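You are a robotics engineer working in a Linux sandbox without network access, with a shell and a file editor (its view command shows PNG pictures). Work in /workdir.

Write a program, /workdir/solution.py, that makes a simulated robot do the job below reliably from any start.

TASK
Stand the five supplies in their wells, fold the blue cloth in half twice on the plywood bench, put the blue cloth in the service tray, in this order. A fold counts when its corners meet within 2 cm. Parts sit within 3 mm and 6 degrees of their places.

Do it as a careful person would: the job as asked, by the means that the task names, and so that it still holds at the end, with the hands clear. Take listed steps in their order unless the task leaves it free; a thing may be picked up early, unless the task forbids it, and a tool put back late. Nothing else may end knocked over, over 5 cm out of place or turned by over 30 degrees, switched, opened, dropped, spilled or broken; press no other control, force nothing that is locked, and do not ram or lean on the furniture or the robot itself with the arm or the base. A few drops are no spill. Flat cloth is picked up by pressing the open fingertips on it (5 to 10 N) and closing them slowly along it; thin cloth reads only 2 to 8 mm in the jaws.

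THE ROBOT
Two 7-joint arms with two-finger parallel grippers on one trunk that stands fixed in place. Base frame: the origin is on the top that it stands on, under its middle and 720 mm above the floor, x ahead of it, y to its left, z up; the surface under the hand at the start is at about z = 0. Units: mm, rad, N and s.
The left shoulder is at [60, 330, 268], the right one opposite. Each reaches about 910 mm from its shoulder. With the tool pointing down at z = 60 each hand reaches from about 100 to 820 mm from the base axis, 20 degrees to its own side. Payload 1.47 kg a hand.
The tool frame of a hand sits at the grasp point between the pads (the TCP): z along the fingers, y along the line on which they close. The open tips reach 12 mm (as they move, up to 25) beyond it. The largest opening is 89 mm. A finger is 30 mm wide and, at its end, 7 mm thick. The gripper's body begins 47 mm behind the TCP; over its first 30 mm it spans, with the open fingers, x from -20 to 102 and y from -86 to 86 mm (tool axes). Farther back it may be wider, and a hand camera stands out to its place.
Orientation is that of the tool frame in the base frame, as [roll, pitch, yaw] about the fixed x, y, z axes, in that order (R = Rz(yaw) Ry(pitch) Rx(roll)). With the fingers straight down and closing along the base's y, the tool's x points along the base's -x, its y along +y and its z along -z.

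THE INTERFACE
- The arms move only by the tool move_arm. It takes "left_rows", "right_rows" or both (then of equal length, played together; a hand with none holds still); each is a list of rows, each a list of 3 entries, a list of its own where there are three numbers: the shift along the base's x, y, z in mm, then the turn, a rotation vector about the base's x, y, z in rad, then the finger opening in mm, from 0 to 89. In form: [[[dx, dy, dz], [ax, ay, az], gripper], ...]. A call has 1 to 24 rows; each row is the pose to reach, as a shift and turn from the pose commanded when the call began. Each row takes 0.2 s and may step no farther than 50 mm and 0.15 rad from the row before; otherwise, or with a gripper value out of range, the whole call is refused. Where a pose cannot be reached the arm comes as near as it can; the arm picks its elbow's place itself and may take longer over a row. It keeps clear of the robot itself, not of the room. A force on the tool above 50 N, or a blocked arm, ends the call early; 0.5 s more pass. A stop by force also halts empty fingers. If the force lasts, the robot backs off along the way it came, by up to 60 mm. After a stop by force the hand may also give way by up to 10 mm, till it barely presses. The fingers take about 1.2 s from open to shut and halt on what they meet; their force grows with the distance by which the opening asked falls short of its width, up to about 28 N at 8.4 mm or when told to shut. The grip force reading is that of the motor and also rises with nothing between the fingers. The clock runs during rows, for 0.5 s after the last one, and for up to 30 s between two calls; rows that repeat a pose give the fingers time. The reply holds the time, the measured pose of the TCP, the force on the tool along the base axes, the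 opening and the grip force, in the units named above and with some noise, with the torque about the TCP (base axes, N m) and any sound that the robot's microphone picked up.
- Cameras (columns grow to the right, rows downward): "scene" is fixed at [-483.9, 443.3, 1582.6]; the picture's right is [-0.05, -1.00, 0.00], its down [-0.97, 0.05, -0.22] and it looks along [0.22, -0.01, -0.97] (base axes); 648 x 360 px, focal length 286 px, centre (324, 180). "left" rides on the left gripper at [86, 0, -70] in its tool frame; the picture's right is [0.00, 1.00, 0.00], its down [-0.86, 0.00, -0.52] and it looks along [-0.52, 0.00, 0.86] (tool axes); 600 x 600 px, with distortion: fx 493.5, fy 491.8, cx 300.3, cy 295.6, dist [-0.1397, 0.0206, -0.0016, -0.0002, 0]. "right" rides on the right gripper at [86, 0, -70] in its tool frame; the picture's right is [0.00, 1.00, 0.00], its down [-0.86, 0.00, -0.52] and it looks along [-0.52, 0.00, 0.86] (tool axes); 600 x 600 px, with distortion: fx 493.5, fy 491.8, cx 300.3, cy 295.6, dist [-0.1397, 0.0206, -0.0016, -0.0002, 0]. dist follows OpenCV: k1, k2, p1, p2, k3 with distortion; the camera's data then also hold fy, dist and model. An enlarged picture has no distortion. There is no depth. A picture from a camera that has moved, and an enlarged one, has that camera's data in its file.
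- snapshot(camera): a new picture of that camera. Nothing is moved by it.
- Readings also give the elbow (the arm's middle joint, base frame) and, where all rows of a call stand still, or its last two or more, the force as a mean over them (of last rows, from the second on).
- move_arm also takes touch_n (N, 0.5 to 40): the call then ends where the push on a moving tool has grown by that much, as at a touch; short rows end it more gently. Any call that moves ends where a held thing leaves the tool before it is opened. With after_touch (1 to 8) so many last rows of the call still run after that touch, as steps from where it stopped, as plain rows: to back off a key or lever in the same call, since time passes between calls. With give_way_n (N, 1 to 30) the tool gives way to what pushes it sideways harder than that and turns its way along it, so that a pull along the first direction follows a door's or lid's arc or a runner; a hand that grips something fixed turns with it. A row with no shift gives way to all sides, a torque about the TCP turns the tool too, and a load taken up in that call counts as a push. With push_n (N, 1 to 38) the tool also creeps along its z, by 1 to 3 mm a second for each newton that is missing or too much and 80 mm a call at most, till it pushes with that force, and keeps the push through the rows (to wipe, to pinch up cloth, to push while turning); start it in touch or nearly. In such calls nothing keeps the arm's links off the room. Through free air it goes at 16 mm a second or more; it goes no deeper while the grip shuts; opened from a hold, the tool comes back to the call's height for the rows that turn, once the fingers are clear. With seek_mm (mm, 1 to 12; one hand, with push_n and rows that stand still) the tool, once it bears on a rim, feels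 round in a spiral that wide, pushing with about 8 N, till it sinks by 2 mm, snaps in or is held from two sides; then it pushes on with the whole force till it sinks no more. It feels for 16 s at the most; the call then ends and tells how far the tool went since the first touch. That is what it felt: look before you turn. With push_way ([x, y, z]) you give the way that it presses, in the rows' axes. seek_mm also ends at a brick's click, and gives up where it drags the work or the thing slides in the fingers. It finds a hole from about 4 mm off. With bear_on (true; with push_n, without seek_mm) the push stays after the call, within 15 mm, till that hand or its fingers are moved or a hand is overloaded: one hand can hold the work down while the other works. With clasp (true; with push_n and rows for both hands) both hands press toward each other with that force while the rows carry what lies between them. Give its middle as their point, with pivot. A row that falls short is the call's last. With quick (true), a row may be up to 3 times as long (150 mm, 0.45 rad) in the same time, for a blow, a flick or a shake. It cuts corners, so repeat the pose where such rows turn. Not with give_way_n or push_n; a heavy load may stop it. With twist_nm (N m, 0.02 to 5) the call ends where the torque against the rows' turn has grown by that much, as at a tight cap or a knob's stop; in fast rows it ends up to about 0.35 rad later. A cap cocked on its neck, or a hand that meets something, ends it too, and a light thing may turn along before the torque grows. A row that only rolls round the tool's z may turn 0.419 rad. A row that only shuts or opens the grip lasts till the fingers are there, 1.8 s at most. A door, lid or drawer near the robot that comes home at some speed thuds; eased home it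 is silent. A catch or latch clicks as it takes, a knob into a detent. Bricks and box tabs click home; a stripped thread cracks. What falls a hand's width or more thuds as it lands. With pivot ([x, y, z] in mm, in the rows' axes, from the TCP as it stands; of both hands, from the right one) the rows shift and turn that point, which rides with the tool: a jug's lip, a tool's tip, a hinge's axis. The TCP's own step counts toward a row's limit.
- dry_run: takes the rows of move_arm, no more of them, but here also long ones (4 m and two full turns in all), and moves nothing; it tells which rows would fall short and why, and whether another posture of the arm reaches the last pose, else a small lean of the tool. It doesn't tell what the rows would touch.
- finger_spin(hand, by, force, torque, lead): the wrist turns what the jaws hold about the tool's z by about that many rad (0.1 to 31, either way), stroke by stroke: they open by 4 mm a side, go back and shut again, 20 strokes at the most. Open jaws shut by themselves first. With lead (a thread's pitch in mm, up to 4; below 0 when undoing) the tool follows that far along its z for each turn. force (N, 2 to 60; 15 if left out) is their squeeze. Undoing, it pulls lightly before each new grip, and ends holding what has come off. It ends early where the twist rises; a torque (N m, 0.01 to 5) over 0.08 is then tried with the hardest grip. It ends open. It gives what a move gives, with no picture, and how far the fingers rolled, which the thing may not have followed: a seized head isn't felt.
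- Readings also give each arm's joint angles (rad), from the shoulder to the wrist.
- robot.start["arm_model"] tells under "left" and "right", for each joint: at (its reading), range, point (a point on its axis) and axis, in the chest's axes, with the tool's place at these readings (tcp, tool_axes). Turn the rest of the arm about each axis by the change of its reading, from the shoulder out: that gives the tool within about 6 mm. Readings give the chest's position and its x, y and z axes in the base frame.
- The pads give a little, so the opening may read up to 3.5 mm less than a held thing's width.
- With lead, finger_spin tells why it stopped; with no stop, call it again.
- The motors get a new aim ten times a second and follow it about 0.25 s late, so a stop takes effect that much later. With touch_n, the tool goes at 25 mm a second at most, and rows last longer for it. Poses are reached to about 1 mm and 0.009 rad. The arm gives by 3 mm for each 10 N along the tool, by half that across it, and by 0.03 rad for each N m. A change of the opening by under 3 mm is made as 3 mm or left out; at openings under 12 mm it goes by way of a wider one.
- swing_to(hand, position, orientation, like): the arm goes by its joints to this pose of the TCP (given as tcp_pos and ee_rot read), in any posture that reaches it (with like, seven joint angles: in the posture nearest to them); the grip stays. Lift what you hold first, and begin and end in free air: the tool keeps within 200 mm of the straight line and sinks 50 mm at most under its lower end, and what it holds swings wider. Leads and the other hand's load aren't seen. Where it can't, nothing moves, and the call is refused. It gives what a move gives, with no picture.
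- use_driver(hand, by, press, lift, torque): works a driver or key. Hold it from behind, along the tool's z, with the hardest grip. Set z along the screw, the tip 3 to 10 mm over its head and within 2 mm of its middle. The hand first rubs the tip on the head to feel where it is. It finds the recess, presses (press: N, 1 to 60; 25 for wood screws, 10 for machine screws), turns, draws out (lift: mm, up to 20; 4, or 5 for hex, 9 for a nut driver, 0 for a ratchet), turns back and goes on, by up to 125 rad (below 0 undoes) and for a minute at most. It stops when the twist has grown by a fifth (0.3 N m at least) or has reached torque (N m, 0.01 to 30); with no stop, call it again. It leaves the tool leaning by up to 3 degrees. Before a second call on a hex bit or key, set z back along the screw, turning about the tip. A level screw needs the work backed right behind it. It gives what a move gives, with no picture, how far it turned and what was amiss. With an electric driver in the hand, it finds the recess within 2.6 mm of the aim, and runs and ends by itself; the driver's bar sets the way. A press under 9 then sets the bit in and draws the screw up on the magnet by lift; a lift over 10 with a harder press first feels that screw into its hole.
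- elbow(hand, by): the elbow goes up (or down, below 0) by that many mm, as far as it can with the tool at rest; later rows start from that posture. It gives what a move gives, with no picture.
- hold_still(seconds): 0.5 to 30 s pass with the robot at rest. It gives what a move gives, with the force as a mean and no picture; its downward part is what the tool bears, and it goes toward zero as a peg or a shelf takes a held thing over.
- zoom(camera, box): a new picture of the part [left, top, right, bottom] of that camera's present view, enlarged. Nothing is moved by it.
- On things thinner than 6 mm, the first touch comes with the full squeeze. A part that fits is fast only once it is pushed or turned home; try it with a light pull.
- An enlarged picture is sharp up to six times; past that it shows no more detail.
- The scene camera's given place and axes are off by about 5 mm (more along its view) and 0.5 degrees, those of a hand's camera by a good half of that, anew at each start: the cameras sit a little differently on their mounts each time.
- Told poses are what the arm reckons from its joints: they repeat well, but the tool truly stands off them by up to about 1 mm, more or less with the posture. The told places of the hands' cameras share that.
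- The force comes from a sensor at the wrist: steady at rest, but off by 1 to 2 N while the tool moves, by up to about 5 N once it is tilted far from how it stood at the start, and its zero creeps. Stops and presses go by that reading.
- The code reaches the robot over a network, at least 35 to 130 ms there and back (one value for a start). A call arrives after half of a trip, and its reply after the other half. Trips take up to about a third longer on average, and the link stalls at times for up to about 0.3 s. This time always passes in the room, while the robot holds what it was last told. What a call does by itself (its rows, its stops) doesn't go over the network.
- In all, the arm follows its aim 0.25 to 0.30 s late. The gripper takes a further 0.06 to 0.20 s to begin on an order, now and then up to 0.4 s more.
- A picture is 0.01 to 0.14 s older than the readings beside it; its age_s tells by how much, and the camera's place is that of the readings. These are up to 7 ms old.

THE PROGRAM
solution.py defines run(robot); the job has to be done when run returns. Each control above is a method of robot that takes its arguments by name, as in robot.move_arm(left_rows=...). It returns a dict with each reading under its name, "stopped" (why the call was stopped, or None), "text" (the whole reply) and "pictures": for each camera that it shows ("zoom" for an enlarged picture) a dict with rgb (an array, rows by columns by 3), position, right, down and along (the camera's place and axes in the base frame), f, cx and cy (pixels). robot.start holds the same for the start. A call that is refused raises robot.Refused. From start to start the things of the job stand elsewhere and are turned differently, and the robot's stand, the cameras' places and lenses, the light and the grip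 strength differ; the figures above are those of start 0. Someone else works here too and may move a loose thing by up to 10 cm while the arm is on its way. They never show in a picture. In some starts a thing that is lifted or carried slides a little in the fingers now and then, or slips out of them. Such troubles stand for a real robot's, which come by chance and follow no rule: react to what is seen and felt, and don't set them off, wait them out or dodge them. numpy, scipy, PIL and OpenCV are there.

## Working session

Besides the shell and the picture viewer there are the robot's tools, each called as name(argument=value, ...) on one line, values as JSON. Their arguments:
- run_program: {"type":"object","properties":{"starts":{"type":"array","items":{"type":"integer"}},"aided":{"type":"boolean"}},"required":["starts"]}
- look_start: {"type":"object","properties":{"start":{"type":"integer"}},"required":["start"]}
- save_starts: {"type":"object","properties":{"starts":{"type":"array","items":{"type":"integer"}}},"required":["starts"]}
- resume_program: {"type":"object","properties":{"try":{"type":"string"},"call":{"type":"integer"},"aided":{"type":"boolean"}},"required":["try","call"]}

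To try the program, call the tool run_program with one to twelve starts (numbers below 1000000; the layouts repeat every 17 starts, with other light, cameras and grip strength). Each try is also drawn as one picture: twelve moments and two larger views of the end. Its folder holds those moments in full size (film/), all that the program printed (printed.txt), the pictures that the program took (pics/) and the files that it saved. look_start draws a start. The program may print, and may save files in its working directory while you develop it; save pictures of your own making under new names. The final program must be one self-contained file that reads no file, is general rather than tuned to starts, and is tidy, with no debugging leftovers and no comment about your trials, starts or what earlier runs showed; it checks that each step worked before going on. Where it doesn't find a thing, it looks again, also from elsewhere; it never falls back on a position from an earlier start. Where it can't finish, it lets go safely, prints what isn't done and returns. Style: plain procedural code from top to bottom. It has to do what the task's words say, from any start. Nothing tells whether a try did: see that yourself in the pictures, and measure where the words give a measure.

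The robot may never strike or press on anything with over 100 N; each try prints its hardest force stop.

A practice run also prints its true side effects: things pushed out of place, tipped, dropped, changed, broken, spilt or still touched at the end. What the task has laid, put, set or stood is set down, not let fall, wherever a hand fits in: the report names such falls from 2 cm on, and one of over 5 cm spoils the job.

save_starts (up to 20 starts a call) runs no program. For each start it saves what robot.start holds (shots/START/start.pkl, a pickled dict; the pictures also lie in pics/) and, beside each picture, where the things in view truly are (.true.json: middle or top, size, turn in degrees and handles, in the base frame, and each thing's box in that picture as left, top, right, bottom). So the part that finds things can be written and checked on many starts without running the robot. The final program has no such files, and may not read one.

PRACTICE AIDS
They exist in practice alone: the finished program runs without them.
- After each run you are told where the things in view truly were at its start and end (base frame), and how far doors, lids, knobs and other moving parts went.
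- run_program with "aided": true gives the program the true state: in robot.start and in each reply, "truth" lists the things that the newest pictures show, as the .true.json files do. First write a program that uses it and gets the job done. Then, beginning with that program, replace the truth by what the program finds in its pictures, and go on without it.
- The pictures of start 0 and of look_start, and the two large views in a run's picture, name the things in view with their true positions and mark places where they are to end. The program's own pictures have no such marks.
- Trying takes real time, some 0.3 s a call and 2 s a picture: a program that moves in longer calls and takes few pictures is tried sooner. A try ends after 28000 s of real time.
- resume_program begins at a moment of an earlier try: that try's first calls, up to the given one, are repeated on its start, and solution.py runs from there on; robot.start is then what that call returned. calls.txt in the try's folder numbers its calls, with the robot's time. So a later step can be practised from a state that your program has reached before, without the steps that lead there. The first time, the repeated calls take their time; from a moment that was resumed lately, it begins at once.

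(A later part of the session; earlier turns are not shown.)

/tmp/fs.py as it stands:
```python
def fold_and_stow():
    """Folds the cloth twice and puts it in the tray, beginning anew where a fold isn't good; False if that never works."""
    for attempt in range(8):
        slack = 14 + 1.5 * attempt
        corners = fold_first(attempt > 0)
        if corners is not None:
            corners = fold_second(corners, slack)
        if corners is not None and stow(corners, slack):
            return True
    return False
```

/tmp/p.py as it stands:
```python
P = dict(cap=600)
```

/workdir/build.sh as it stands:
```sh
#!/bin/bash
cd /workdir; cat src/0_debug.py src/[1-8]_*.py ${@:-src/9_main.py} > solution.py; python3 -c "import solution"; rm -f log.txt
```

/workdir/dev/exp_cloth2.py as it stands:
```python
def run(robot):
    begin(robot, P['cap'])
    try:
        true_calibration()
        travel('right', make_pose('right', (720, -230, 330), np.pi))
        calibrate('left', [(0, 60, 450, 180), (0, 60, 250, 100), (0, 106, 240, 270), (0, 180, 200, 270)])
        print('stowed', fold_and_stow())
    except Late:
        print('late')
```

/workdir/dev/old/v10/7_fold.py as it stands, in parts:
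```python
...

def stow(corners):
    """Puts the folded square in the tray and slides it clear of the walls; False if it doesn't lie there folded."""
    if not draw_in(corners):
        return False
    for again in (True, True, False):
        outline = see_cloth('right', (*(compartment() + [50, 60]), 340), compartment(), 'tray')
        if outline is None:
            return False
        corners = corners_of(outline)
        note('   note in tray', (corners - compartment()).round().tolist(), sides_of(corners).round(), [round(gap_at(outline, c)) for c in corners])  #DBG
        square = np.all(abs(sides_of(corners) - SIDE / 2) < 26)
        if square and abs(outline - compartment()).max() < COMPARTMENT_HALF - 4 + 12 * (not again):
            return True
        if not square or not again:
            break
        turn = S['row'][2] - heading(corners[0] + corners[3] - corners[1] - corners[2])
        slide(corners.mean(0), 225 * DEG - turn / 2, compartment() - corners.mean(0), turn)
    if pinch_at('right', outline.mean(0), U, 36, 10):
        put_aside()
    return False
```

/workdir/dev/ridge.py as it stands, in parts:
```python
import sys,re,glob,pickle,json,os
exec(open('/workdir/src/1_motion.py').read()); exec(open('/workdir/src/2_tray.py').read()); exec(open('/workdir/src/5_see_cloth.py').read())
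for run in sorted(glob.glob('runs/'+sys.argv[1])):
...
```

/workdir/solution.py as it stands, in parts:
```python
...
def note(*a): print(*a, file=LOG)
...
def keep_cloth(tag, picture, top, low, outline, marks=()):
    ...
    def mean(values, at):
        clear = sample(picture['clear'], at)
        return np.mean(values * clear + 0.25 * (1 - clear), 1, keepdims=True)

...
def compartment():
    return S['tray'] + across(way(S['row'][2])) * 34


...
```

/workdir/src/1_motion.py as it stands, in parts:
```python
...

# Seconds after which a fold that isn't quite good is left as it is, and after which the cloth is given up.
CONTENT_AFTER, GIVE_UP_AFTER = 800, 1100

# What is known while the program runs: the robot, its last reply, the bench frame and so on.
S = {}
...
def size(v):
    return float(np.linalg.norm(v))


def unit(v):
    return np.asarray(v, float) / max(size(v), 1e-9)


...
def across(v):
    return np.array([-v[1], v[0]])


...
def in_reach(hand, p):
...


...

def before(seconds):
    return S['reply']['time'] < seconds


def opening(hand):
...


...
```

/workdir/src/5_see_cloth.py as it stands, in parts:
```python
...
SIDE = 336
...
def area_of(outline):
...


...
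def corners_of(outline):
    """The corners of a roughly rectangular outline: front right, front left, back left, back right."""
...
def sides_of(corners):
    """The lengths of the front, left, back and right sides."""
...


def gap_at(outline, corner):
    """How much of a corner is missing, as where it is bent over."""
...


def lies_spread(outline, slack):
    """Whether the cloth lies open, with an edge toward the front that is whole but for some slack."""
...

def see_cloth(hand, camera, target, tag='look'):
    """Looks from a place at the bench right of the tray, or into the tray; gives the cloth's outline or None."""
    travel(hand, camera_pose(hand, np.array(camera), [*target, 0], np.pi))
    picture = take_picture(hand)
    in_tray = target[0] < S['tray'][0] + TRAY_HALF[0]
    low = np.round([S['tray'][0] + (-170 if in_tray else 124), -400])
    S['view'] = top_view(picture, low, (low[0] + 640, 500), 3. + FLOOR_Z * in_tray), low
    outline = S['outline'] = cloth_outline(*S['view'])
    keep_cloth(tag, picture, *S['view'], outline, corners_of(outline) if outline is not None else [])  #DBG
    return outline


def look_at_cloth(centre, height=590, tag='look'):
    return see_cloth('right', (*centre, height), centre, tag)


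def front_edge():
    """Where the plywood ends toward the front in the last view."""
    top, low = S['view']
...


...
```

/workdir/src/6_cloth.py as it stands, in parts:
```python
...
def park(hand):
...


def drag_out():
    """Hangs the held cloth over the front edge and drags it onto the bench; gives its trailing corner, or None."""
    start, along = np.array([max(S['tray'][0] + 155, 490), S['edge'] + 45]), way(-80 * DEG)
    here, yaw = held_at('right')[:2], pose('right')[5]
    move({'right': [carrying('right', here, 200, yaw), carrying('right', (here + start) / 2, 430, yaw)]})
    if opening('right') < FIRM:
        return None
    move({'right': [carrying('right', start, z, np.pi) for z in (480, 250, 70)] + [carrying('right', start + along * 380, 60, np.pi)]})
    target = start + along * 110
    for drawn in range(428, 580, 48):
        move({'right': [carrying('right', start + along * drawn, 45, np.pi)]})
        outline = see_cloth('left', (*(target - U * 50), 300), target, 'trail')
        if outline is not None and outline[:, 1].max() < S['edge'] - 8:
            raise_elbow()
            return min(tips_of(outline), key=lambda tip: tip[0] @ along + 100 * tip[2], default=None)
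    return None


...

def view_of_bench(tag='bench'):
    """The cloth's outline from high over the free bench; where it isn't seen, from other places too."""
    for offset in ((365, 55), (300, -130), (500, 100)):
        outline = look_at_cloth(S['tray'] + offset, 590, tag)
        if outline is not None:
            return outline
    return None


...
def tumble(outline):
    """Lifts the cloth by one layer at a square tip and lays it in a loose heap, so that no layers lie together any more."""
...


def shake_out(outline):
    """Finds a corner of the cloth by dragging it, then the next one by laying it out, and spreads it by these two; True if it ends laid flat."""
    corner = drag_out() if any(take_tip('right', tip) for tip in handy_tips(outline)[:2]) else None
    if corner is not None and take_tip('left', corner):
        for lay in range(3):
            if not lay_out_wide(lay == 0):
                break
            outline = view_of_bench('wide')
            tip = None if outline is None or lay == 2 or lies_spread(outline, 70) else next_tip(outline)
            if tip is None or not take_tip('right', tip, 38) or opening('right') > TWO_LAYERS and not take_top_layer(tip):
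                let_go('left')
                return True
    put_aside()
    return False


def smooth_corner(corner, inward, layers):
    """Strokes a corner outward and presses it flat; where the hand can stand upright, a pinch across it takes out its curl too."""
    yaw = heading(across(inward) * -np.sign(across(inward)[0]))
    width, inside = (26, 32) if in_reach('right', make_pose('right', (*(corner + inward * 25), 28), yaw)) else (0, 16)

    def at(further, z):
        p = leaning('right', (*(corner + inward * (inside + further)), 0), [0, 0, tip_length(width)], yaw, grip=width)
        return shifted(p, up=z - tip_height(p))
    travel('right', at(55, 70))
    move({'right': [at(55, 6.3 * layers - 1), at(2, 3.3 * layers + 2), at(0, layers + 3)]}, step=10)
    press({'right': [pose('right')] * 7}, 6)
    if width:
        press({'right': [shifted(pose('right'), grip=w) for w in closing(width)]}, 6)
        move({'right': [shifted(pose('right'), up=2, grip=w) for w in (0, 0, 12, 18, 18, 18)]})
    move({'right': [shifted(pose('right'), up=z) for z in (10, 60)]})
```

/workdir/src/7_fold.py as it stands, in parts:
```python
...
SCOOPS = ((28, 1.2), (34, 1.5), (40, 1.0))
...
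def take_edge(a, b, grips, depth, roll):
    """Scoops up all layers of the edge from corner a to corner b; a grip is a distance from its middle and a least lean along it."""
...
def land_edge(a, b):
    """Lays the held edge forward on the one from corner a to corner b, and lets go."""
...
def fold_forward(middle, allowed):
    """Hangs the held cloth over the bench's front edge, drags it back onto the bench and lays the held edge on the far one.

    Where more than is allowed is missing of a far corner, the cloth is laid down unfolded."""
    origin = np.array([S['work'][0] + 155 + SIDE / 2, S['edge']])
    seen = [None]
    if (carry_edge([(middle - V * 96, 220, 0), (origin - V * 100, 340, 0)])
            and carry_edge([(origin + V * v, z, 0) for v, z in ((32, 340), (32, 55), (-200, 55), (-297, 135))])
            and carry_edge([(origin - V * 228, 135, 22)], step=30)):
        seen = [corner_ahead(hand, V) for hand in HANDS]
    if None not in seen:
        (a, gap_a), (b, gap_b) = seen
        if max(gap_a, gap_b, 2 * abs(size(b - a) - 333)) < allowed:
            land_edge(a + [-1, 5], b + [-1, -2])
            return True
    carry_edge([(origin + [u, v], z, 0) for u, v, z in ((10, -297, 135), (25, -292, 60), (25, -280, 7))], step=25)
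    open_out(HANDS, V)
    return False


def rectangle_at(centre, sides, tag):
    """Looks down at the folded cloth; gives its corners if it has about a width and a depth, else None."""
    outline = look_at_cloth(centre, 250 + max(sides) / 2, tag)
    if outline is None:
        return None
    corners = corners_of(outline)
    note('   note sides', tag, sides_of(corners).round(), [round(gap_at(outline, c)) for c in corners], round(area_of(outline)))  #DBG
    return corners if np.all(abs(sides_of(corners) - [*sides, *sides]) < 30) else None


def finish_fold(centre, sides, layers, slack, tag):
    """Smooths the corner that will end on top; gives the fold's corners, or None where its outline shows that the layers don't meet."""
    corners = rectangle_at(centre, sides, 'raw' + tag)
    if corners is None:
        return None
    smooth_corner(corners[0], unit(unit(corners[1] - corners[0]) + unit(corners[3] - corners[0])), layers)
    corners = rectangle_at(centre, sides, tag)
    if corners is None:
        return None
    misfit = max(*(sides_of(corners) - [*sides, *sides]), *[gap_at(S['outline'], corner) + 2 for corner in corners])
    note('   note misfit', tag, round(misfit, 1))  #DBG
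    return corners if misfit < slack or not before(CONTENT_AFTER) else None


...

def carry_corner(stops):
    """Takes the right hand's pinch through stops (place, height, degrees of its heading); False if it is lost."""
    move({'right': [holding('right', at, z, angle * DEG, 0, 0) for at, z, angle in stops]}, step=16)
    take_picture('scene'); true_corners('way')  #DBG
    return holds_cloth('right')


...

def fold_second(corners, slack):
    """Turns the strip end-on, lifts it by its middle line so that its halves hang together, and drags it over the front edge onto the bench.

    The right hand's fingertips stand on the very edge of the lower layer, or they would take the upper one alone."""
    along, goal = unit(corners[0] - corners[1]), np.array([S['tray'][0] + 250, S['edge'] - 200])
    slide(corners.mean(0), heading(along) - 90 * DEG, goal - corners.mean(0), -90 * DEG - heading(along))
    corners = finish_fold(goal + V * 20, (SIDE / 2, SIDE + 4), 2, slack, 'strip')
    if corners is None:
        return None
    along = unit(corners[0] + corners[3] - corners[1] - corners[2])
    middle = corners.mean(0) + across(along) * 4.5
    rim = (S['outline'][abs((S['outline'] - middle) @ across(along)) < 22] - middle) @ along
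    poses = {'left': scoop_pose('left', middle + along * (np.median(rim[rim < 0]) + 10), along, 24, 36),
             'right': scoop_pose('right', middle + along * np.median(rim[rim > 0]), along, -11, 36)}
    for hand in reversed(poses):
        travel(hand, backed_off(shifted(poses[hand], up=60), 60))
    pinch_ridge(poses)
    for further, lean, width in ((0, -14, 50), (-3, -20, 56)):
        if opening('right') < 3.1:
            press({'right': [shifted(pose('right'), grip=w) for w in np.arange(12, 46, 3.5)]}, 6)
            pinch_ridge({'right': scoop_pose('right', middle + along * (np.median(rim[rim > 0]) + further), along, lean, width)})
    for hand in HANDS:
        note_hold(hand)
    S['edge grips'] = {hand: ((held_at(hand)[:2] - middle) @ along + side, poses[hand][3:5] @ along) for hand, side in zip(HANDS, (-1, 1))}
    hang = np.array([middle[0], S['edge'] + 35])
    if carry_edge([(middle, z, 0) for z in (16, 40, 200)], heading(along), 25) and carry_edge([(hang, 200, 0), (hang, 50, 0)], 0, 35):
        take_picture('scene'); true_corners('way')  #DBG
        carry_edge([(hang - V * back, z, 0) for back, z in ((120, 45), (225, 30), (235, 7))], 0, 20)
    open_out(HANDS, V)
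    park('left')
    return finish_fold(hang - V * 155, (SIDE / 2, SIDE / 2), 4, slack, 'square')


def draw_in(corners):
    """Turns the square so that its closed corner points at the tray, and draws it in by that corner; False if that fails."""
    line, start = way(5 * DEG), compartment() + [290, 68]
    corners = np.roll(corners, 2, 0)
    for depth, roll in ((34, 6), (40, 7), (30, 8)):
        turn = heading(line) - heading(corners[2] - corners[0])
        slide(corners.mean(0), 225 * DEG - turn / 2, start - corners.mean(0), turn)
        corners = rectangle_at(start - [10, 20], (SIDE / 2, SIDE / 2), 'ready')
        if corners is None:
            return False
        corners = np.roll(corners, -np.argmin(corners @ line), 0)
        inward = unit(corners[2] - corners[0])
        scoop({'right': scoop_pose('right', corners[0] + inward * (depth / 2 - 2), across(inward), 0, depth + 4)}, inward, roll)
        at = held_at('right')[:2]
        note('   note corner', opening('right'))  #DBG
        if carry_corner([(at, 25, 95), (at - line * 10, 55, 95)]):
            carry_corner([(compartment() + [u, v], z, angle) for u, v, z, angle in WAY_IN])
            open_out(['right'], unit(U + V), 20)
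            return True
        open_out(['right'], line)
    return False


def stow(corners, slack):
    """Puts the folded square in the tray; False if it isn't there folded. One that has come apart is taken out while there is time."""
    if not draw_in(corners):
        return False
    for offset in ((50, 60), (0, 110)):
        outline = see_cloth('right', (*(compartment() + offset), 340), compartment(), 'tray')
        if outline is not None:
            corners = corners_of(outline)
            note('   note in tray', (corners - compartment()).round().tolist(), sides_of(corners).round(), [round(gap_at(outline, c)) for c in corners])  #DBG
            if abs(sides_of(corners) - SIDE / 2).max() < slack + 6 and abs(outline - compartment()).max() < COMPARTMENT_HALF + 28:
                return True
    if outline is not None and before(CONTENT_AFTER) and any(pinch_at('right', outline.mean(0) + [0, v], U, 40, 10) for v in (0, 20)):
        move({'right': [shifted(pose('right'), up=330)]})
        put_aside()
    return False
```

View /tmp/m.png

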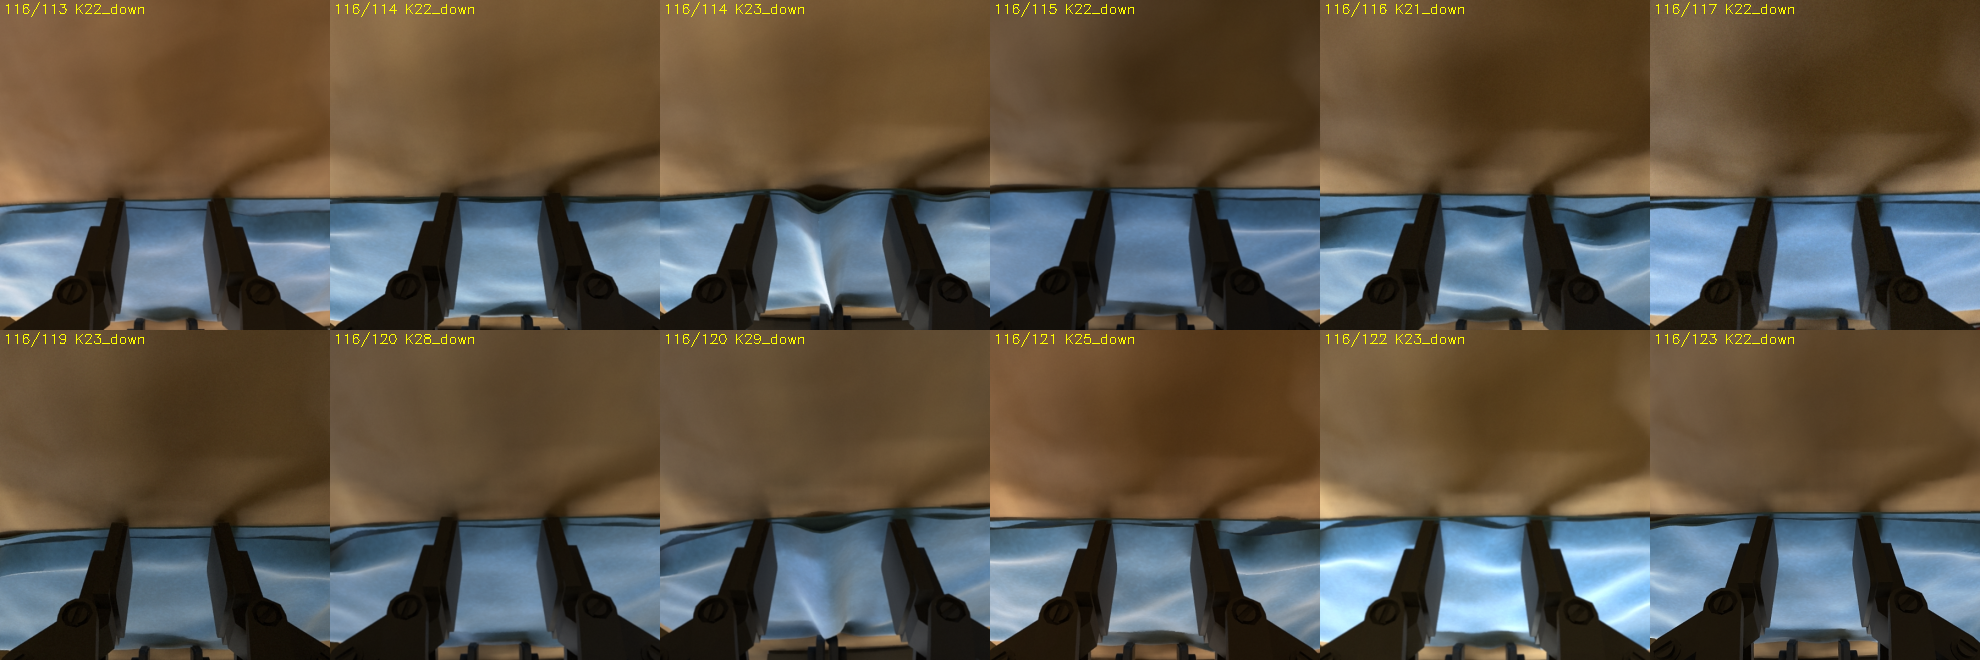

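```bash
cd /workdir; python3 - <<'E'
def sub(f,a,b,n=1):
    s=open(f).read(); assert s.count(a)>=1,(f,a); open(f,'w').write(s.replace(a,b) if n==0 else s.replace(a,b,n))
F='src/7_fold.py'
sub(F,'land_edge(a + [-1, 5], b + [-1, -2])','land_edge(a + [1, -2], b + [1, -8])')
sub(F,'''    along = unit(corners[0] + corners[3] - corners[1] - corners[2])
    middle = corners.mean(0) + across(along) * 4.5
''','''    along = across(unit(corners[2] + corners[3] - corners[0] - corners[1]))
    middle = corners.mean(0) + across(along) * 4.5
''')
sub(F,"opening('right') < 3.1:","opening('right') < 2.95:")
s=open(F).read()
i,j=s.index('def rectangle_at'),s.index('def carry_corner')
s=s[:i]+'''def rectangle_at(centre, sides):
    """Looks down at the folded cloth; gives its corners if it has about a width and a depth, else None."""
    outline = look_at_cloth(centre, 250 + max(sides) / 2)
    if outline is None:
        return None
    corners = corners_of(outline)
    note('   note sides', S['tag'], sides_of(corners).round(), [round(gap_at(outline, c)) for c in corners], round(area_of(outline)))  #DBG
    return corners if np.all(abs(sides_of(corners) - [*sides, *sides]) < 30) else None


def finish_fold(centre, sides, free, slack):
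    """Smooths the free corners of a fold; gives all its corners, or None where its outline shows that the layers don't meet."""
    S['tag'] = 'rawstrip' if len(free) == 2 else 'rawsquare'  #DBG
    corners = rectangle_at(centre, sides)
    if corners is None:
        return None
    for k in free:
        smooth_corner(corners[k], unit(unit(corners[k - 1] - corners[k]) + unit(corners[k - 3] - corners[k])), 4 // len(free), len(free) == 1)
    S['tag'] = S['tag'][3:]  #DBG
    corners = rectangle_at(centre, sides)
    if corners is None:
        return None
    misfit = max(*(sides_of(corners) - [*sides, *sides]), *[gap_at(S['outline'], corner) for corner in corners])
    note('   note misfit', S['tag'], round(misfit, 1))  #DBG
    return corners if misfit < slack or not within(CONTENT_AFTER) else None


def fold_first(flat):
    """Spreads the cloth, which lies flat or in a heap, and folds it in half; gives the corners of the strip, or None."""
    smoothed, scoops, turns = False, 0, 0
    while turns < 8:
        park('left')
        S['tag'] = 'bench'  #DBG
        outline = view_of_bench()
        if outline is None:
            return None
        if 'edge' not in S:
            S['edge'] = front_edge()
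            S['work'] = np.array([max(S['tray'][0], 345), min(S['edge'], 368)])
        if not lies_spread(outline, 14) or scoops > 3:
            if not within(GIVE_UP_AFTER):
                return None
            if flat and area_of(outline) < 0.55 * SIDE**2:
                tumble(outline)
                flat = False
            else:
                flat = shake_out(outline)
            smoothed, scoops = False, 0
            continue
        corners = corners_of(outline)
        b, a = corners[:2]
        bent = [corner for corner in (a, b) if gap_at(outline, corner) > 12]
        if bent and not smoothed:
            for corner in bent:
                smooth_corner(corner, unit(unit(a + b - 2 * corner) - across(unit(b - a))), 1, True)
            smoothed = True
            continue
        apart = size(b - a) / 2 - 38
        if not take_edge(a, b, {'left': (-apart, 8), 'right': (apart, 0)}, *SCOOPS[scoops % 3]):
            scoops += 1
        elif fold_forward((a + b) / 2, 14 + 4 * turns):
            park('left')
            S['tag'] = 'folded'  #DBG
            return rectangle_at(np.array([S['work'][0] + 323, S['edge'] - 150]), (SIDE, SIDE / 2))
        else:
            smoothed, turns = False, turns + 1
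    return None


'''+s[j:]
open(F,'w').write(s)
sub(F,"(SIDE / 2, SIDE + 4), 2, slack, 'strip')","(SIDE / 2, SIDE + 4), (3, 0), slack + 2)")
sub(F,"(SIDE / 2, SIDE / 2), 4, slack, 'square')","(SIDE / 2, SIDE / 2), (0,), slack)")
sub(F,"        corners = rectangle_at(start - [10, 20], (SIDE / 2, SIDE / 2), 'ready')","        S['tag'] = 'ready'  #DBG\n        corners = rectangle_at(start - [10, 20], (SIDE / 2, SIDE / 2))")
sub(F,"        outline = see_cloth('right', (*(compartment() + offset), 340), compartment(), 'tray')","        S['tag'] = 'tray'  #DBG\n        outline = see_cloth('right', (*(compartment() + offset), 340), compartment())")
sub(F,"def stow(corners, slack):","def stow(corners):")
sub(F,"< slack + 6 and","< 24 and")
sub(F,"before(CONTENT_AFTER)","within(CONTENT_AFTER)")
F='src/5_see_cloth.py'
sub(F,"def see_cloth(hand, camera, target, tag='look'):","def see_cloth(hand, camera, target):")
sub(F,"keep_cloth(tag,","keep_cloth(S['tag'],")
sub(F,'''def look_at_cloth(centre, height=590, tag='look'):
    return see_cloth('right', (*centre, height), centre, tag)''','''def look_at_cloth(centre, height):
    return see_cloth('right', (*centre, height), centre)''')
F='src/6_cloth.py'
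sub(F,"        outline = see_cloth('left', (*(target - U * 50), 300), target, 'trail')","        S['tag'] = 'trail'  #DBG\n        outline = see_cloth('left', (*(target - U * 50), 300), target)")
sub(F,"def view_of_bench(tag='bench'):","def view_of_bench():")
sub(F,"590, tag)","590)")
sub(F,"            outline = view_of_bench('wide')","            S['tag'] = 'wide'  #DBG\n            outline = view_of_bench()")
sub(F,'''def smooth_corner(corner, inward, layers):
    """Strokes a corner outward and presses it flat; where the hand can stand upright, a pinch across it takes out its curl too."""''','''def smooth_corner(corner, inward, layers, crimp):
    """Strokes a corner outward and presses it flat; a crimp across it, which needs the hand upright, takes out its curl too."""''')
sub(F,"(26, 32) if in_reach(","(26, 32) if crimp and in_reach(")
F='src/1_motion.py'
sub(F,'''# Seconds after which a fold that isn't quite good is left as it is, and after which the cloth is given up.
CONTENT_AFTER, GIVE_UP_AFTER = 800, 1100
''','''# Seconds of work on the cloth after which a fold that isn't quite good is left as it is, and after which it is given up.
CONTENT_AFTER, GIVE_UP_AFTER = 1200, 1300
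''')
sub(F,'''def before(seconds):
    return S['reply']['time'] < seconds
''','''def within(seconds):
    return S['reply']['time'] < S['cloth begun'] + seconds
''')
F='src/9_main.py'
sub(F,'''    for attempt in range(8):
        slack = 14 + 1.5 * attempt
''','''    S['cloth begun'] = S['reply']['time']
    for attempt in range(8):
''')
sub(F,"fold_second(corners, slack)","fold_second(corners, 10.5 + 2 * attempt)")
sub(F,"stow(corners, slack)","stow(corners)")
E
echo "P = dict(cap=400)" > /tmp/p.py; sed -n '/^def fold_and_stow/,/^def run/p' src/9_main.py | head -n -1 > /tmp/fs.py; ./build.sh /tmp/p.py /tmp/fs.py dev/begin.py dev/exp_cloth2.py; mkdir -p dev/old/v13; cp src/* dev/old/v13/
cat > dev/undef.py <<'E'
import ast,sys,builtins,symtable
src=open(sys.argv[1]).read(); top=symtable.symtable(src,'f','exec'); names={s.get_name() for s in top.get_symbols() if s.is_assigned() or s.is_imported() or s.is_namespace()}|set(dir(builtins))
used=set()
def walk(t):
    for s in t.get_symbols():
        if s.is_referenced() and (s.is_global() or t is top):
            used.add(s.get_name())
            if s.get_name() not in names: print('UNDEFINED',s.get_name(),'in',t.get_name())
        if t is not top and s.is_local() and not s.is_referenced() and not s.get_name().startswith(('_','.')) and not any(s.get_name() in c.get_frees() for c in t.get_children() if hasattr(c,'get_frees')): print('unused local',s.get_name(),'in',t.get_name())
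    for c in t.get_children(): walk(c)
walk(top); print('unused',sorted(names-set(dir(builtins))-used))
tree=ast.parse(src); defs={n.name:n for n in tree.body if isinstance(n,ast.FunctionDef)}
for n in ast.walk(tree):
    if isinstance(n,ast.Call) and isinstance(n.func,ast.Name) and n.func.id in defs and not any(isinstance(a,ast.Starred) for a in n.args):
        d=defs[n.func.id].args; k=len(n.args)+len([w for w in n.keywords if w.arg in [a.arg for a in d.args]])
        if not d.vararg and not len(d.args)-len(d.defaults)<=k<=len(d.args): print('ARGS',n.func.id,n.lineno)
E
python3 dev/undef.py solution.py; python3 -c "
import numpy as np
c=np.array([[84,168],[-84,168],[-84,-168],[84,-168.]]);v=c[2]+c[3]-c[0]-c[1];print([-v[1],v[0]])"
```

```text
unused local now in rows_to
unused local frame in rows_to
unused local stops in move
unused local i in move
unused local d in move
unused local frame in in_frame
unused local shares in rough_wells
unused local picture in rim_centre
unused local radius in rim_centre
unused local wells in misfit
unused local a in with_tones
unused local b in with_tones
unused local name in agreement
unused local places in agreement
unused local blur in agreement
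unused local others in choose_grasp
unused local favoured in choose_grasp
unused local rim in carry
unused local lane in room
unused local along in lay_in_tray
unused local slant in put_in_well
unused local stages in check_wells
unused local outline in corner_near
unused local pairs in move_pairs
unused local outward in let_go
unused local p in let_go
unused local yaws in lay_out_wide
unused local middle in lay_out_wide
unused local pair in lay_out_wide
unused local end in lay_out_wide
unused local ends in lay_out_wide
unused local hold in next_tip
unused local inward in open_out
unused local width in open_out
unused local inward in scoop
unused local roll in scoop
unused local width in take_edge
unused local places in take_edge
unused local stops in carry_edge
unused local along in carry_edge
unused local offset in carry_edge
unused local lean in carry_edge
unused local goal in land_edge
unused local p in slide
unused local hand in true_calibration
unused ['find_tray', 'run', 'side_view', 'stand_supplies']
[np.float64(672.0), np.float64(0.0)]
```

```bash
cd /workdir; ls; wc -l src/*.py solution.py; cat /tmp/p.py; tail -30 solution.py
```

```text
__pycache__
build.sh
dev
pics
runs
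shots
solution.py
src
start0
summ.py
    55 src/0_debug.py
   286 src/1_motion.py
   124 src/2_tray.py
   173 src/3_see_supplies.py
   297 src/4_supplies.py
   143 src/5_see_cloth.py
   250 src/6_cloth.py
   292 src/7_fold.py
    38 src/9_main.py
  1668 solution.py
  3326 total
P = dict(cap=400)
             grip={h: (89. if robot.start[h + '_gripper_width'] > 85 else 0. if robot.start[h + '_gripper_width'] < 10 else robot.start[h + '_gripper_width']) for h in HANDS})
    take_picture('scene')
    top = [t for t in S['truth'] + (robot.start.get('truth') or []) if t['name'] == 'service tray' and 'top' in t]
    S['tray'] = (np.array(top[0]['top']) @ S['frame'])[:2] - [0, 34] if top else (np.array(truth('service tray')['centre']) @ S['frame'])[:2]
    S['row'] = np.array([S['tray'][0] + 2, S['tray'][1] - 122, 0])
    S['cap'] = cap
_take = take_picture
def take_picture(hand):
    if S['reply']['time'] > S.get('cap', 1e9): raise Late()
    return _take(hand)
def true_calibration(hand='right'):
    """camera error from the true boxes is not known: use the wells, as the real program does"""
    travel('left', make_pose('left', (100, 330, 330), np.pi))
    calibrate('right', [(200, 260, 450, 250), (120, 100, 280, 350), (200, 200, 280, 180), (50, 110, 280, 110)])
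def side_view():
    if P.get('watch'):
        at = held_at('right')
        travel('left', camera_pose('left', np.array([at[0] - 330, at[1] + 60, 200]), [at[0], at[1], 150], 180 * DEG))
        keep('hang', picture=take_picture('left'))
        park('left')
    return True
def run(robot):
    begin(robot, P['cap'])
    try:
        true_calibration()
        travel('right', make_pose('right', (720, -230, 330), np.pi))
        calibrate('left', [(0, 60, 450, 180), (0, 60, 250, 100), (0, 106, 240, 270), (0, 180, 200, 270)])
        print('stowed', fold_and_stow())
    except Late:
        print('late')
```

run_program(starts=[124,125,126,127,128,129,130,131,132,133,134,135], aided=true)

```text
start 124: the program ran to its end; ended at 354 s after 167 calls; force stops 0; side effects: none; picture: runs/117_start124/film.png
truly, at the start (base frame, mm): contact spray can middle [87.0, -57.0, 19.0], turned 140.0 degrees; flux bottle middle [132.0, 176.0, 47.0], turned 153.0 degrees; solder tube middle [138.0, 104.0, 47.0], turned 10.0 degrees; glue tube middle [192.0, 38.0, 42.0], turned -47.0 degrees; paste jar middle [249.0, 142.0, 36.0], turned -78.0 degrees; blue cloth middle [589.0, -484.0, 22.0], its own corners [[658.0, -576.0, 10.0], [662.0, -492.0, 1.0], [576.0, -359.0, 2.0], [535.0, -576.0, 1.0]], 23% lying open; plywood bench top [99.0, -184.0, 0.0], turned 135.0 degrees; service tray top [335.0, -117.0, 4.0], turned 135.0 degrees; service tray middle [311.0, -141.0, 15.0], turned 135.0 degrees; supplies mat middle [183.0, 85.0, 6.0], turned 141.0 degrees
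truly, at the end (base frame, mm): contact spray can middle [87.0, -57.0, 19.0], turned 140.0 degrees; solder tube middle [138.0, 104.0, 47.0], turned 10.0 degrees; glue tube middle [192.0, 38.0, 42.0], turned -47.0 degrees; paste jar middle [249.0, 142.0, 36.0], turned -78.0 degrees; blue cloth middle [334.0, -117.0, 8.0], its own corners [[444.0, -120.0, 5.0], [441.0, -125.0, 14.0], [446.0, -123.0, 6.0], [442.0, -117.0, 7.0]], 26% lying open; plywood bench top [99.0, -184.0, 0.0], turned 135.0 degrees; service tray top [335.0, -117.0, 4.0], turned 135.0 degrees; service tray middle [311.0, -141.0, 15.0], turned 135.0 degrees; supplies mat middle [183.0, 85.0, 6.0], turned 141.0 degrees
stowed True

start 125: the program ran to its end; ended at 352 s after 165 calls; force stops 0; side effects: none; picture: runs/117_start125/film.png
truly, at the start (base frame, mm): contact spray can middle [184.0, 59.0, 62.0], turned 41.0 degrees; flux bottle middle [196.0, -39.0, 47.0], turned -137.0 degrees; solder tube middle [183.0, 159.0, 47.0], turned -149.0 degrees; paste jar middle [240.0, 6.0, 36.0], turned -123.0 degrees; blue cloth middle [583.0, -537.0, 22.0], its own corners [[600.0, -658.0, 1.0], [649.0, -555.0, 1.0], [581.0, -459.0, 1.0], [526.0, -615.0, 2.0]], 22% lying open; plywood bench top [134.0, -219.0, 0.0], turned 135.0 degrees; service tray top [370.0, -153.0, 4.0], turned 135.0 degrees; service tray middle [346.0, -177.0, 15.0], turned 135.0 degrees; supplies mat middle [198.0, 42.0, 6.0], turned 134.0 degrees
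truly, at the end (base frame, mm): contact spray can middle [184.0, 59.0, 62.0], turned 41.0 degrees; flux bottle middle [196.0, -39.0, 47.0], turned -137.0 degrees; paste jar middle [240.0, 6.0, 36.0], turned -123.0 degrees; blue cloth middle [376.0, -155.0, 8.0], its own corners [[486.0, -171.0, 6.0], [471.0, -159.0, 20.0], [491.0, -158.0, 10.0], [488.0, -157.0, 8.0]], 26% lying open; plywood bench top [134.0, -219.0, 0.0], turned 135.0 degrees; service tray top [370.0, -153.0, 4.0], turned 135.0 degrees; service tray middle [346.0, -177.0, 15.0], turned 135.0 degrees; supplies mat middle [198.0, 42.0, 6.0], turned 134.0 degrees
stowed True

start 126: the program ran to its end; ended at 472 s after 183 calls; force stops 0; side effects: none; picture: runs/117_start126/film.png
truly, at the start (base frame, mm): contact spray can middle [141.0, -39.0, 62.0], turned -34.0 degrees; paste jar middle [233.0, 48.0, 36.0], turned 19.0 degrees; blue cloth middle [528.0, -497.0, 20.0], its own corners [[628.0, -580.0, 9.0], [605.0, -502.0, 1.0], [489.0, -401.0, 1.0], [509.0, -562.0, 26.0]], 24% lying open; plywood bench top [99.0, -184.0, 0.0], turned 135.0 degrees; service tray top [335.0, -117.0, 4.0], turned 135.0 degrees; service tray middle [311.0, -141.0, 15.0], turned 135.0 degrees
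truly, at the end (base frame, mm): contact spray can middle [141.0, -39.0, 62.0], turned -34.0 degrees; paste jar middle [233.0, 48.0, 36.0], turned 19.0 degrees; blue cloth middle [600.0, -308.0, 15.0], its own corners [[660.0, -287.0, 1.0], [570.0, -291.0, 1.0], [555.0, -315.0, 7.0], [577.0, -321.0, 13.0]], 20% lying open; plywood bench top [99.0, -184.0, 0.0], turned 135.0 degrees; service tray top [335.0, -117.0, 4.0], turned 135.0 degrees; supplies mat middle [163.0, 76.0, 6.0], turned 132.0 degrees
late

start 127: the program ran to its end; ended at 410 s after 158 calls; force stops 0; side effects: screen cloth is still touched; picture: runs/117_start127/film.png
truly, at the start (base frame, mm): contact spray can middle [76.0, 152.0, 19.0], turned -132.0 degrees; flux bottle middle [118.0, 45.0, 47.0], turned 135.0 degrees; solder tube middle [151.0, -103.0, 12.0], turned 139.0 degrees; glue tube middle [312.0, 3.0, 42.0], turned -110.0 degrees; blue cloth middle [590.0, -598.0, 21.0], its own corners [[658.0, -687.0, 8.0], [667.0, -590.0, 1.0], [561.0, -501.0, 1.0], [540.0, -690.0, 1.0]], 20% lying open; service tray top [370.0, -153.0, 4.0], turned 135.0 degrees; service tray middle [346.0, -177.0, 15.0], turned 135.0 degrees; supplies mat middle [205.0, 35.0, 6.0], turned 135.0 degrees
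truly, at the end (base frame, mm): contact spray can middle [76.0, 152.0, 19.0], turned -132.0 degrees; flux bottle middle [118.0, 45.0, 47.0], turned 135.0 degrees; solder tube middle [151.0, -103.0, 12.0], turned 139.0 degrees; glue tube middle [312.0, 3.0, 42.0], turned -110.0 degrees; blue cloth middle [639.0, -305.0, 9.0], its own corners [[798.0, -450.0, 1.0], [498.0, -367.0, 14.0], [586.0, -190.0, 1.0], [562.0, -267.0, 1.0]], 41% lying open; service tray top [370.0, -153.0, 4.0], turned 135.0 degrees; service tray middle [346.0, -177.0, 15.0], turned 135.0 degrees
late

start 128: the program ran to its end; ended at 448 s after 202 calls; force stops 0; side effects: screen cloth is still touched; picture: runs/117_start128/film.png
truly, at the start (base frame, mm): contact spray can middle [290.0, 58.0, 62.0], turned -96.0 degrees; flux bottle middle [159.0, -37.0, 47.0], turned -71.0 degrees; paste jar middle [198.0, 58.0, 36.0], turned 125.0 degrees; blue cloth middle [648.0, -522.0, 22.0], its own corners [[683.0, -641.0, 5.0], [724.0, -525.0, 1.0], [661.0, -422.0, 1.0], [553.0, -574.0, 1.0]], 21% lying open; plywood bench top [134.0, -219.0, 0.0], turned 135.0 degrees; service tray top [370.0, -153.0, 4.0], turned 135.0 degrees; service tray middle [346.0, -177.0, 15.0], turned 135.0 degrees; supplies mat middle [203.0, 56.0, 6.0], turned 124.0 degrees
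truly, at the end (base frame, mm): flux bottle middle [159.0, -37.0, 47.0], turned -71.0 degrees; blue cloth middle [620.0, -363.0, 4.0], its own corners [[418.0, -383.0, 1.0], [632.0, -570.0, 3.0], [849.0, -342.0, 1.0], [575.0, -151.0, 7.0]], 82% lying open; plywood bench top [134.0, -219.0, 0.0], turned 135.0 degrees; service tray top [370.0, -153.0, 4.0], turned 135.0 degrees; service tray middle [346.0, -177.0, 15.0], turned 135.0 degrees
late

start 129: the program ran to its end; ended at 466 s after 191 calls; force stops 0; side effects: none; picture: runs/117_start129/film.png
truly, at the start (base frame, mm): contact spray can middle [208.0, 76.0, 62.0], turned 38.0 degrees; flux bottle middle [143.0, 117.0, 47.0], turned -117.0 degrees; solder tube middle [121.0, -48.0, 12.0], turned 123.0 degrees; paste jar middle [297.0, 72.0, 36.0], turned -89.0 degrees; blue cloth middle [633.0, -511.0, 19.0], its own corners [[647.0, -644.0, 1.0], [702.0, -546.0, 2.0], [656.0, -405.0, 1.0], [554.0, -566.0, 1.0]], 27% lying open; plywood bench top [134.0, -219.0, 0.0], turned 135.0 degrees; service tray top [370.0, -153.0, 4.0], turned 135.0 degrees; service tray middle [346.0, -177.0, 15.0], turned 135.0 degrees; supplies mat middle [210.0, 62.0, 6.0], turned 123.0 degrees
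truly, at the end (base frame, mm): solder tube middle [121.0, -48.0, 12.0], turned 123.0 degrees; blue cloth middle [680.0, -331.0, 4.0], its own corners [[839.0, -517.0, 1.0], [544.0, -388.0, 1.0], [588.0, -154.0, 13.0], [555.0, -387.0, 3.0]], 46% lying open; plywood bench top [134.0, -219.0, 0.0], turned 135.0 degrees; service tray top [371.0, -153.0, 4.0], turned 135.0 degrees; supplies mat middle [210.0, 62.0, 6.0], turned 123.0 degrees
late

start 130: the program ran to its end; ended at 362 s after 167 calls; force stops 0; side effects: none; picture: runs/117_start130/film.png
truly, at the start (base frame, mm): contact spray can middle [71.0, -66.0, 19.0], turned -42.0 degrees; flux bottle middle [118.0, 129.0, 47.0], turned -110.0 degrees; paste jar middle [223.0, 145.0, 36.0], turned 16.0 degrees; blue cloth middle [559.0, -481.0, 20.0], its own corners [[606.0, -585.0, 5.0], [625.0, -489.0, 1.0], [538.0, -397.0, 1.0], [461.0, -554.0, 1.0]], 21% lying open; plywood bench top [99.0, -184.0, 0.0], turned 135.0 degrees; service tray top [335.0, -117.0, 4.0], turned 135.0 degrees; service tray middle [311.0, -141.0, 15.0], turned 135.0 degrees
truly, at the end (base frame, mm): contact spray can middle [71.0, -66.0, 19.0], turned -42.0 degrees; flux bottle middle [118.0, 129.0, 47.0], turned -110.0 degrees; glue tube middle [190.0, 49.0, 42.0], turned -32.0 degrees; paste jar middle [223.0, 145.0, 36.0], turned 16.0 degrees; blue cloth middle [331.0, -125.0, 8.0], its own corners [[439.0, -147.0, 5.0], [433.0, -135.0, 20.0], [444.0, -140.0, 10.0], [442.0, -138.0, 8.0]], 26% lying open; service tray top [335.0, -117.0, 4.0], turned 135.0 degrees; service tray middle [311.0, -141.0, 15.0], turned 135.0 degrees; supplies mat middle [145.0, 99.0, 6.0], turned 138.0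 degrees
stowed True

start 131: the program ran to its end; ended at 409 s after 184 calls; force stops 0; side effects: none; picture: runs/117_start131/film.png
truly, at the start (base frame, mm): contact spray can middle [378.0, 98.0, 19.0], turned 134.0 degrees; flux bottle middle [201.0, 159.0, 47.0], turned 61.0 degrees; paste jar middle [191.0, 27.0, 36.0], turned -174.0 degrees; blue cloth middle [538.0, -599.0, 20.0], its own corners [[578.0, -715.0, 1.0], [611.0, -613.0, 1.0], [508.0, -500.0, 1.0], [458.0, -667.0, 22.0]], 24% lying open; service tray top [370.0, -153.0, 4.0], turned 135.0 degrees; service tray middle [346.0, -177.0, 15.0], turned 135.0 degrees; supplies mat middle [211.0, 40.0, 6.0], turned 134.0 degrees
truly, at the end (base frame, mm): contact spray can middle [378.0, 98.0, 19.0], turned 134.0 degrees; flux bottle middle [201.0, 159.0, 47.0], turned 61.0 degrees; paste jar middle [191.0, 27.0, 36.0], turned -174.0 degrees; blue cloth middle [636.0, -357.0, 15.0], its own corners [[613.0, -388.0, 1.0], [603.0, -433.0, 1.0], [536.0, -316.0, 1.0], [627.0, -352.0, 1.0]], 21% lying open; service tray top [371.0, -153.0, 4.0], turned 135.0 degrees; supplies mat middle [211.0, 40.0, 6.0], turned 134.0 degrees
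late

start 132: the program ran to its end; ended at 417 s after 170 calls; force stops 0; side effects: screen cloth is still touched; picture: runs/117_start132/film.png
truly, at the start (base frame, mm): contact spray can middle [101.0, 124.0, 62.0], turned 129.0 degrees; flux bottle middle [318.0, 120.0, 16.0], turned 134.0 degrees; solder tube middle [179.0, -13.0, 47.0], turned -146.0 degrees; paste jar middle [223.0, 130.0, 36.0], turned 120.0 degrees; blue cloth middle [591.0, -548.0, 19.0], its own corners [[650.0, -647.0, 12.0], [660.0, -549.0, 1.0], [571.0, -490.0, 1.0], [484.0, -640.0, 1.0]], 23% lying open; plywood bench top [99.0, -184.0, 0.0], turned 135.0 degrees; service tray top [335.0, -117.0, 4.0], turned 135.0 degrees; service tray middle [311.0, -141.0, 15.0], turned 135.0 degrees; supplies mat middle [160.0, 68.0, 6.0], turned 134.0 degrees
truly, at the end (base frame, mm): contact spray can middle [101.0, 124.0, 62.0], turned 129.0 degrees; flux bottle middle [318.0, 120.0, 16.0], turned 134.0 degrees; solder tube middle [179.0, -13.0, 47.0], turned -146.0 degrees; blue cloth middle [617.0, -320.0, 4.0], its own corners [[769.0, -515.0, 4.0], [487.0, -355.0, 1.0], [591.0, -98.0, 27.0], [540.0, -370.0, 2.0]], 48% lying open; plywood bench top [99.0, -184.0, 0.0], turned 135.0 degrees; service tray top [335.0, -117.0, 4.0], turned 135.0 degrees; service tray middle [311.0, -141.0, 15.0], turned 135.0 degrees
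late

start 133: the program ran to its end; ended at 431 s after 181 calls; force stops 0; side effects: screen cloth is still touched; picture: runs/117_start133/film.png
truly, at the start (base frame, mm): contact spray can middle [157.0, 104.0, 62.0], turned -57.0 degrees; flux bottle middle [98.0, 209.0, 16.0], turned 49.0 degrees; paste jar middle [220.0, 148.0, 36.0], turned 100.0 degrees; blue cloth middle [617.0, -517.0, 19.0], its own corners [[632.0, -637.0, 8.0], [692.0, -576.0, 1.0], [607.0, -435.0, 1.0], [550.0, -588.0, 10.0]], 22% lying open; plywood bench top [99.0, -184.0, 0.0], turned 135.0 degrees; service tray top [335.0, -117.0, 4.0], turned 135.0 degrees; service tray middle [311.0, -141.0, 15.0], turned 135.0 degrees; supplies mat middle [169.0, 67.0, 6.0], turned 139.0 degrees
truly, at the end (base frame, mm): contact spray can middle [157.0, 104.0, 62.0], turned -57.0 degrees; flux bottle middle [98.0, 209.0, 16.0], turned 49.0 degrees; paste jar middle [220.0, 148.0, 36.0], turned 100.0 degrees; blue cloth middle [492.0, -247.0, 13.0], its own corners [[416.0, -424.0, 40.0], [534.0, -202.0, 6.0], [570.0, -33.0, 11.0], [545.0, -191.0, 1.0]], 32% lying open; plywood bench top [99.0, -184.0, 0.0], turned 135.0 degrees; service tray top [335.0, -117.0, 4.0], turned 135.0 degrees; service tray middle [311.0, -141.0, 15.0], turned 135.0 degrees; supplies mat middle [169.0, 67.0, 6.0], turned 139.0 degrees
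late

start 134: the program ran to its end; ended at 413 s after 166 calls; force stops 0; side effects: screen cloth is still touched; picture: runs/117_start134/film.png
truly, at the start (base frame, mm): contact spray can middle [216.0, 65.0, 62.0], turned -113.0 degrees; flux bottle middle [114.0, 159.0, 47.0], turned 14.0 degrees; solder tube middle [125.0, 67.0, 47.0], turned 105.0 degrees; glue tube middle [171.0, 123.0, 42.0], turned 141.0 degrees; paste jar middle [237.0, 149.0, 36.0], turned 62.0 degrees; blue cloth middle [558.0, -431.0, 22.0], its own corners [[617.0, -528.0, 10.0], [620.0, -424.0, 1.0], [548.0, -343.0, 1.0], [523.0, -533.0, 2.0]], 20% lying open; plywood bench top [134.0, -149.0, 0.0], turned 135.0 degrees; service tray top [371.0, -82.0, 4.0], turned 135.0 degrees; service tray middle [346.0, -106.0, 15.0], turned 135.0 degrees; supplies mat middle [197.0, 119.0, 6.0], turned 135.0 degrees
truly, at the end (base frame, mm): contact spray can middle [216.0, 65.0, 62.0], turned -113.0 degrees; flux bottle middle [114.0, 159.0, 47.0], turned 14.0 degrees; solder tube middle [125.0, 67.0, 47.0], turned 105.0 degrees; glue tube middle [171.0, 123.0, 42.0], turned 141.0 degrees; paste jar middle [237.0, 149.0, 36.0], turned 62.0 degrees; blue cloth middle [540.0, -226.0, 10.0], its own corners [[606.0, -180.0, 2.0], [433.0, -391.0, 14.0], [662.0, -249.0, 20.0], [629.0, -34.0, 0.0]], 42% lying open; plywood bench top [134.0, -149.0, 0.0], turned 135.0 degrees; service tray top [371.0, -82.0, 4.0], turned 135.0 degrees; service tray middle [346.0, -106.0, 15.0], turned 135.0 degrees; supplies mat middle [197.0, 119.0, 6.0], turned 135.0 degrees
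late

start 135: the program ran to its end; ended at 404 s after 168 calls; force stops 0; side effects: screen cloth is still touched; picture: runs/117_start135/film.png
truly, at the start (base frame, mm): contact spray can middle [105.0, 81.0, 62.0], turned 27.0 degrees; flux bottle middle [42.0, 166.0, 16.0], turned -135.0 degrees; solder tube middle [160.0, 126.0, 47.0], turned -121.0 degrees; glue tube middle [288.0, 50.0, 42.0], turned 33.0 degrees; paste jar middle [122.0, -2.0, 36.0], turned 180.0 degrees; blue cloth middle [528.0, -562.0, 21.0], its own corners [[617.0, -645.0, 7.0], [604.0, -563.0, 1.0], [470.0, -484.0, 1.0], [511.0, -646.0, 1.0]], 21% lying open; plywood bench top [99.0, -184.0, 0.0], turned 135.0 degrees; service tray top [335.0, -117.0, 4.0], turned 135.0 degrees; service tray middle [311.0, -141.0, 15.0], turned 135.0 degrees; supplies mat middle [170.0, 71.0, 6.0], turned 135.0 degrees
truly, at the end (base frame, mm): contact spray can middle [105.0, 81.0, 62.0], turned 27.0 degrees; paste jar middle [122.0, -2.0, 36.0], turned 180.0 degrees; blue cloth middle [588.0, -359.0, 39.0], its own corners [[552.0, -160.0, 1.0], [783.0, -396.0, 1.0], [675.0, -494.0, 137.0], [486.0, -254.0, 136.0]], 52% lying open; plywood bench top [99.0, -184.0, 0.0], turned 135.0 degrees; service tray top [335.0, -117.0, 4.0], turned 135.0 degrees; service tray middle [311.0, -141.0, 15.0], turned 135.0 degrees
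late
```

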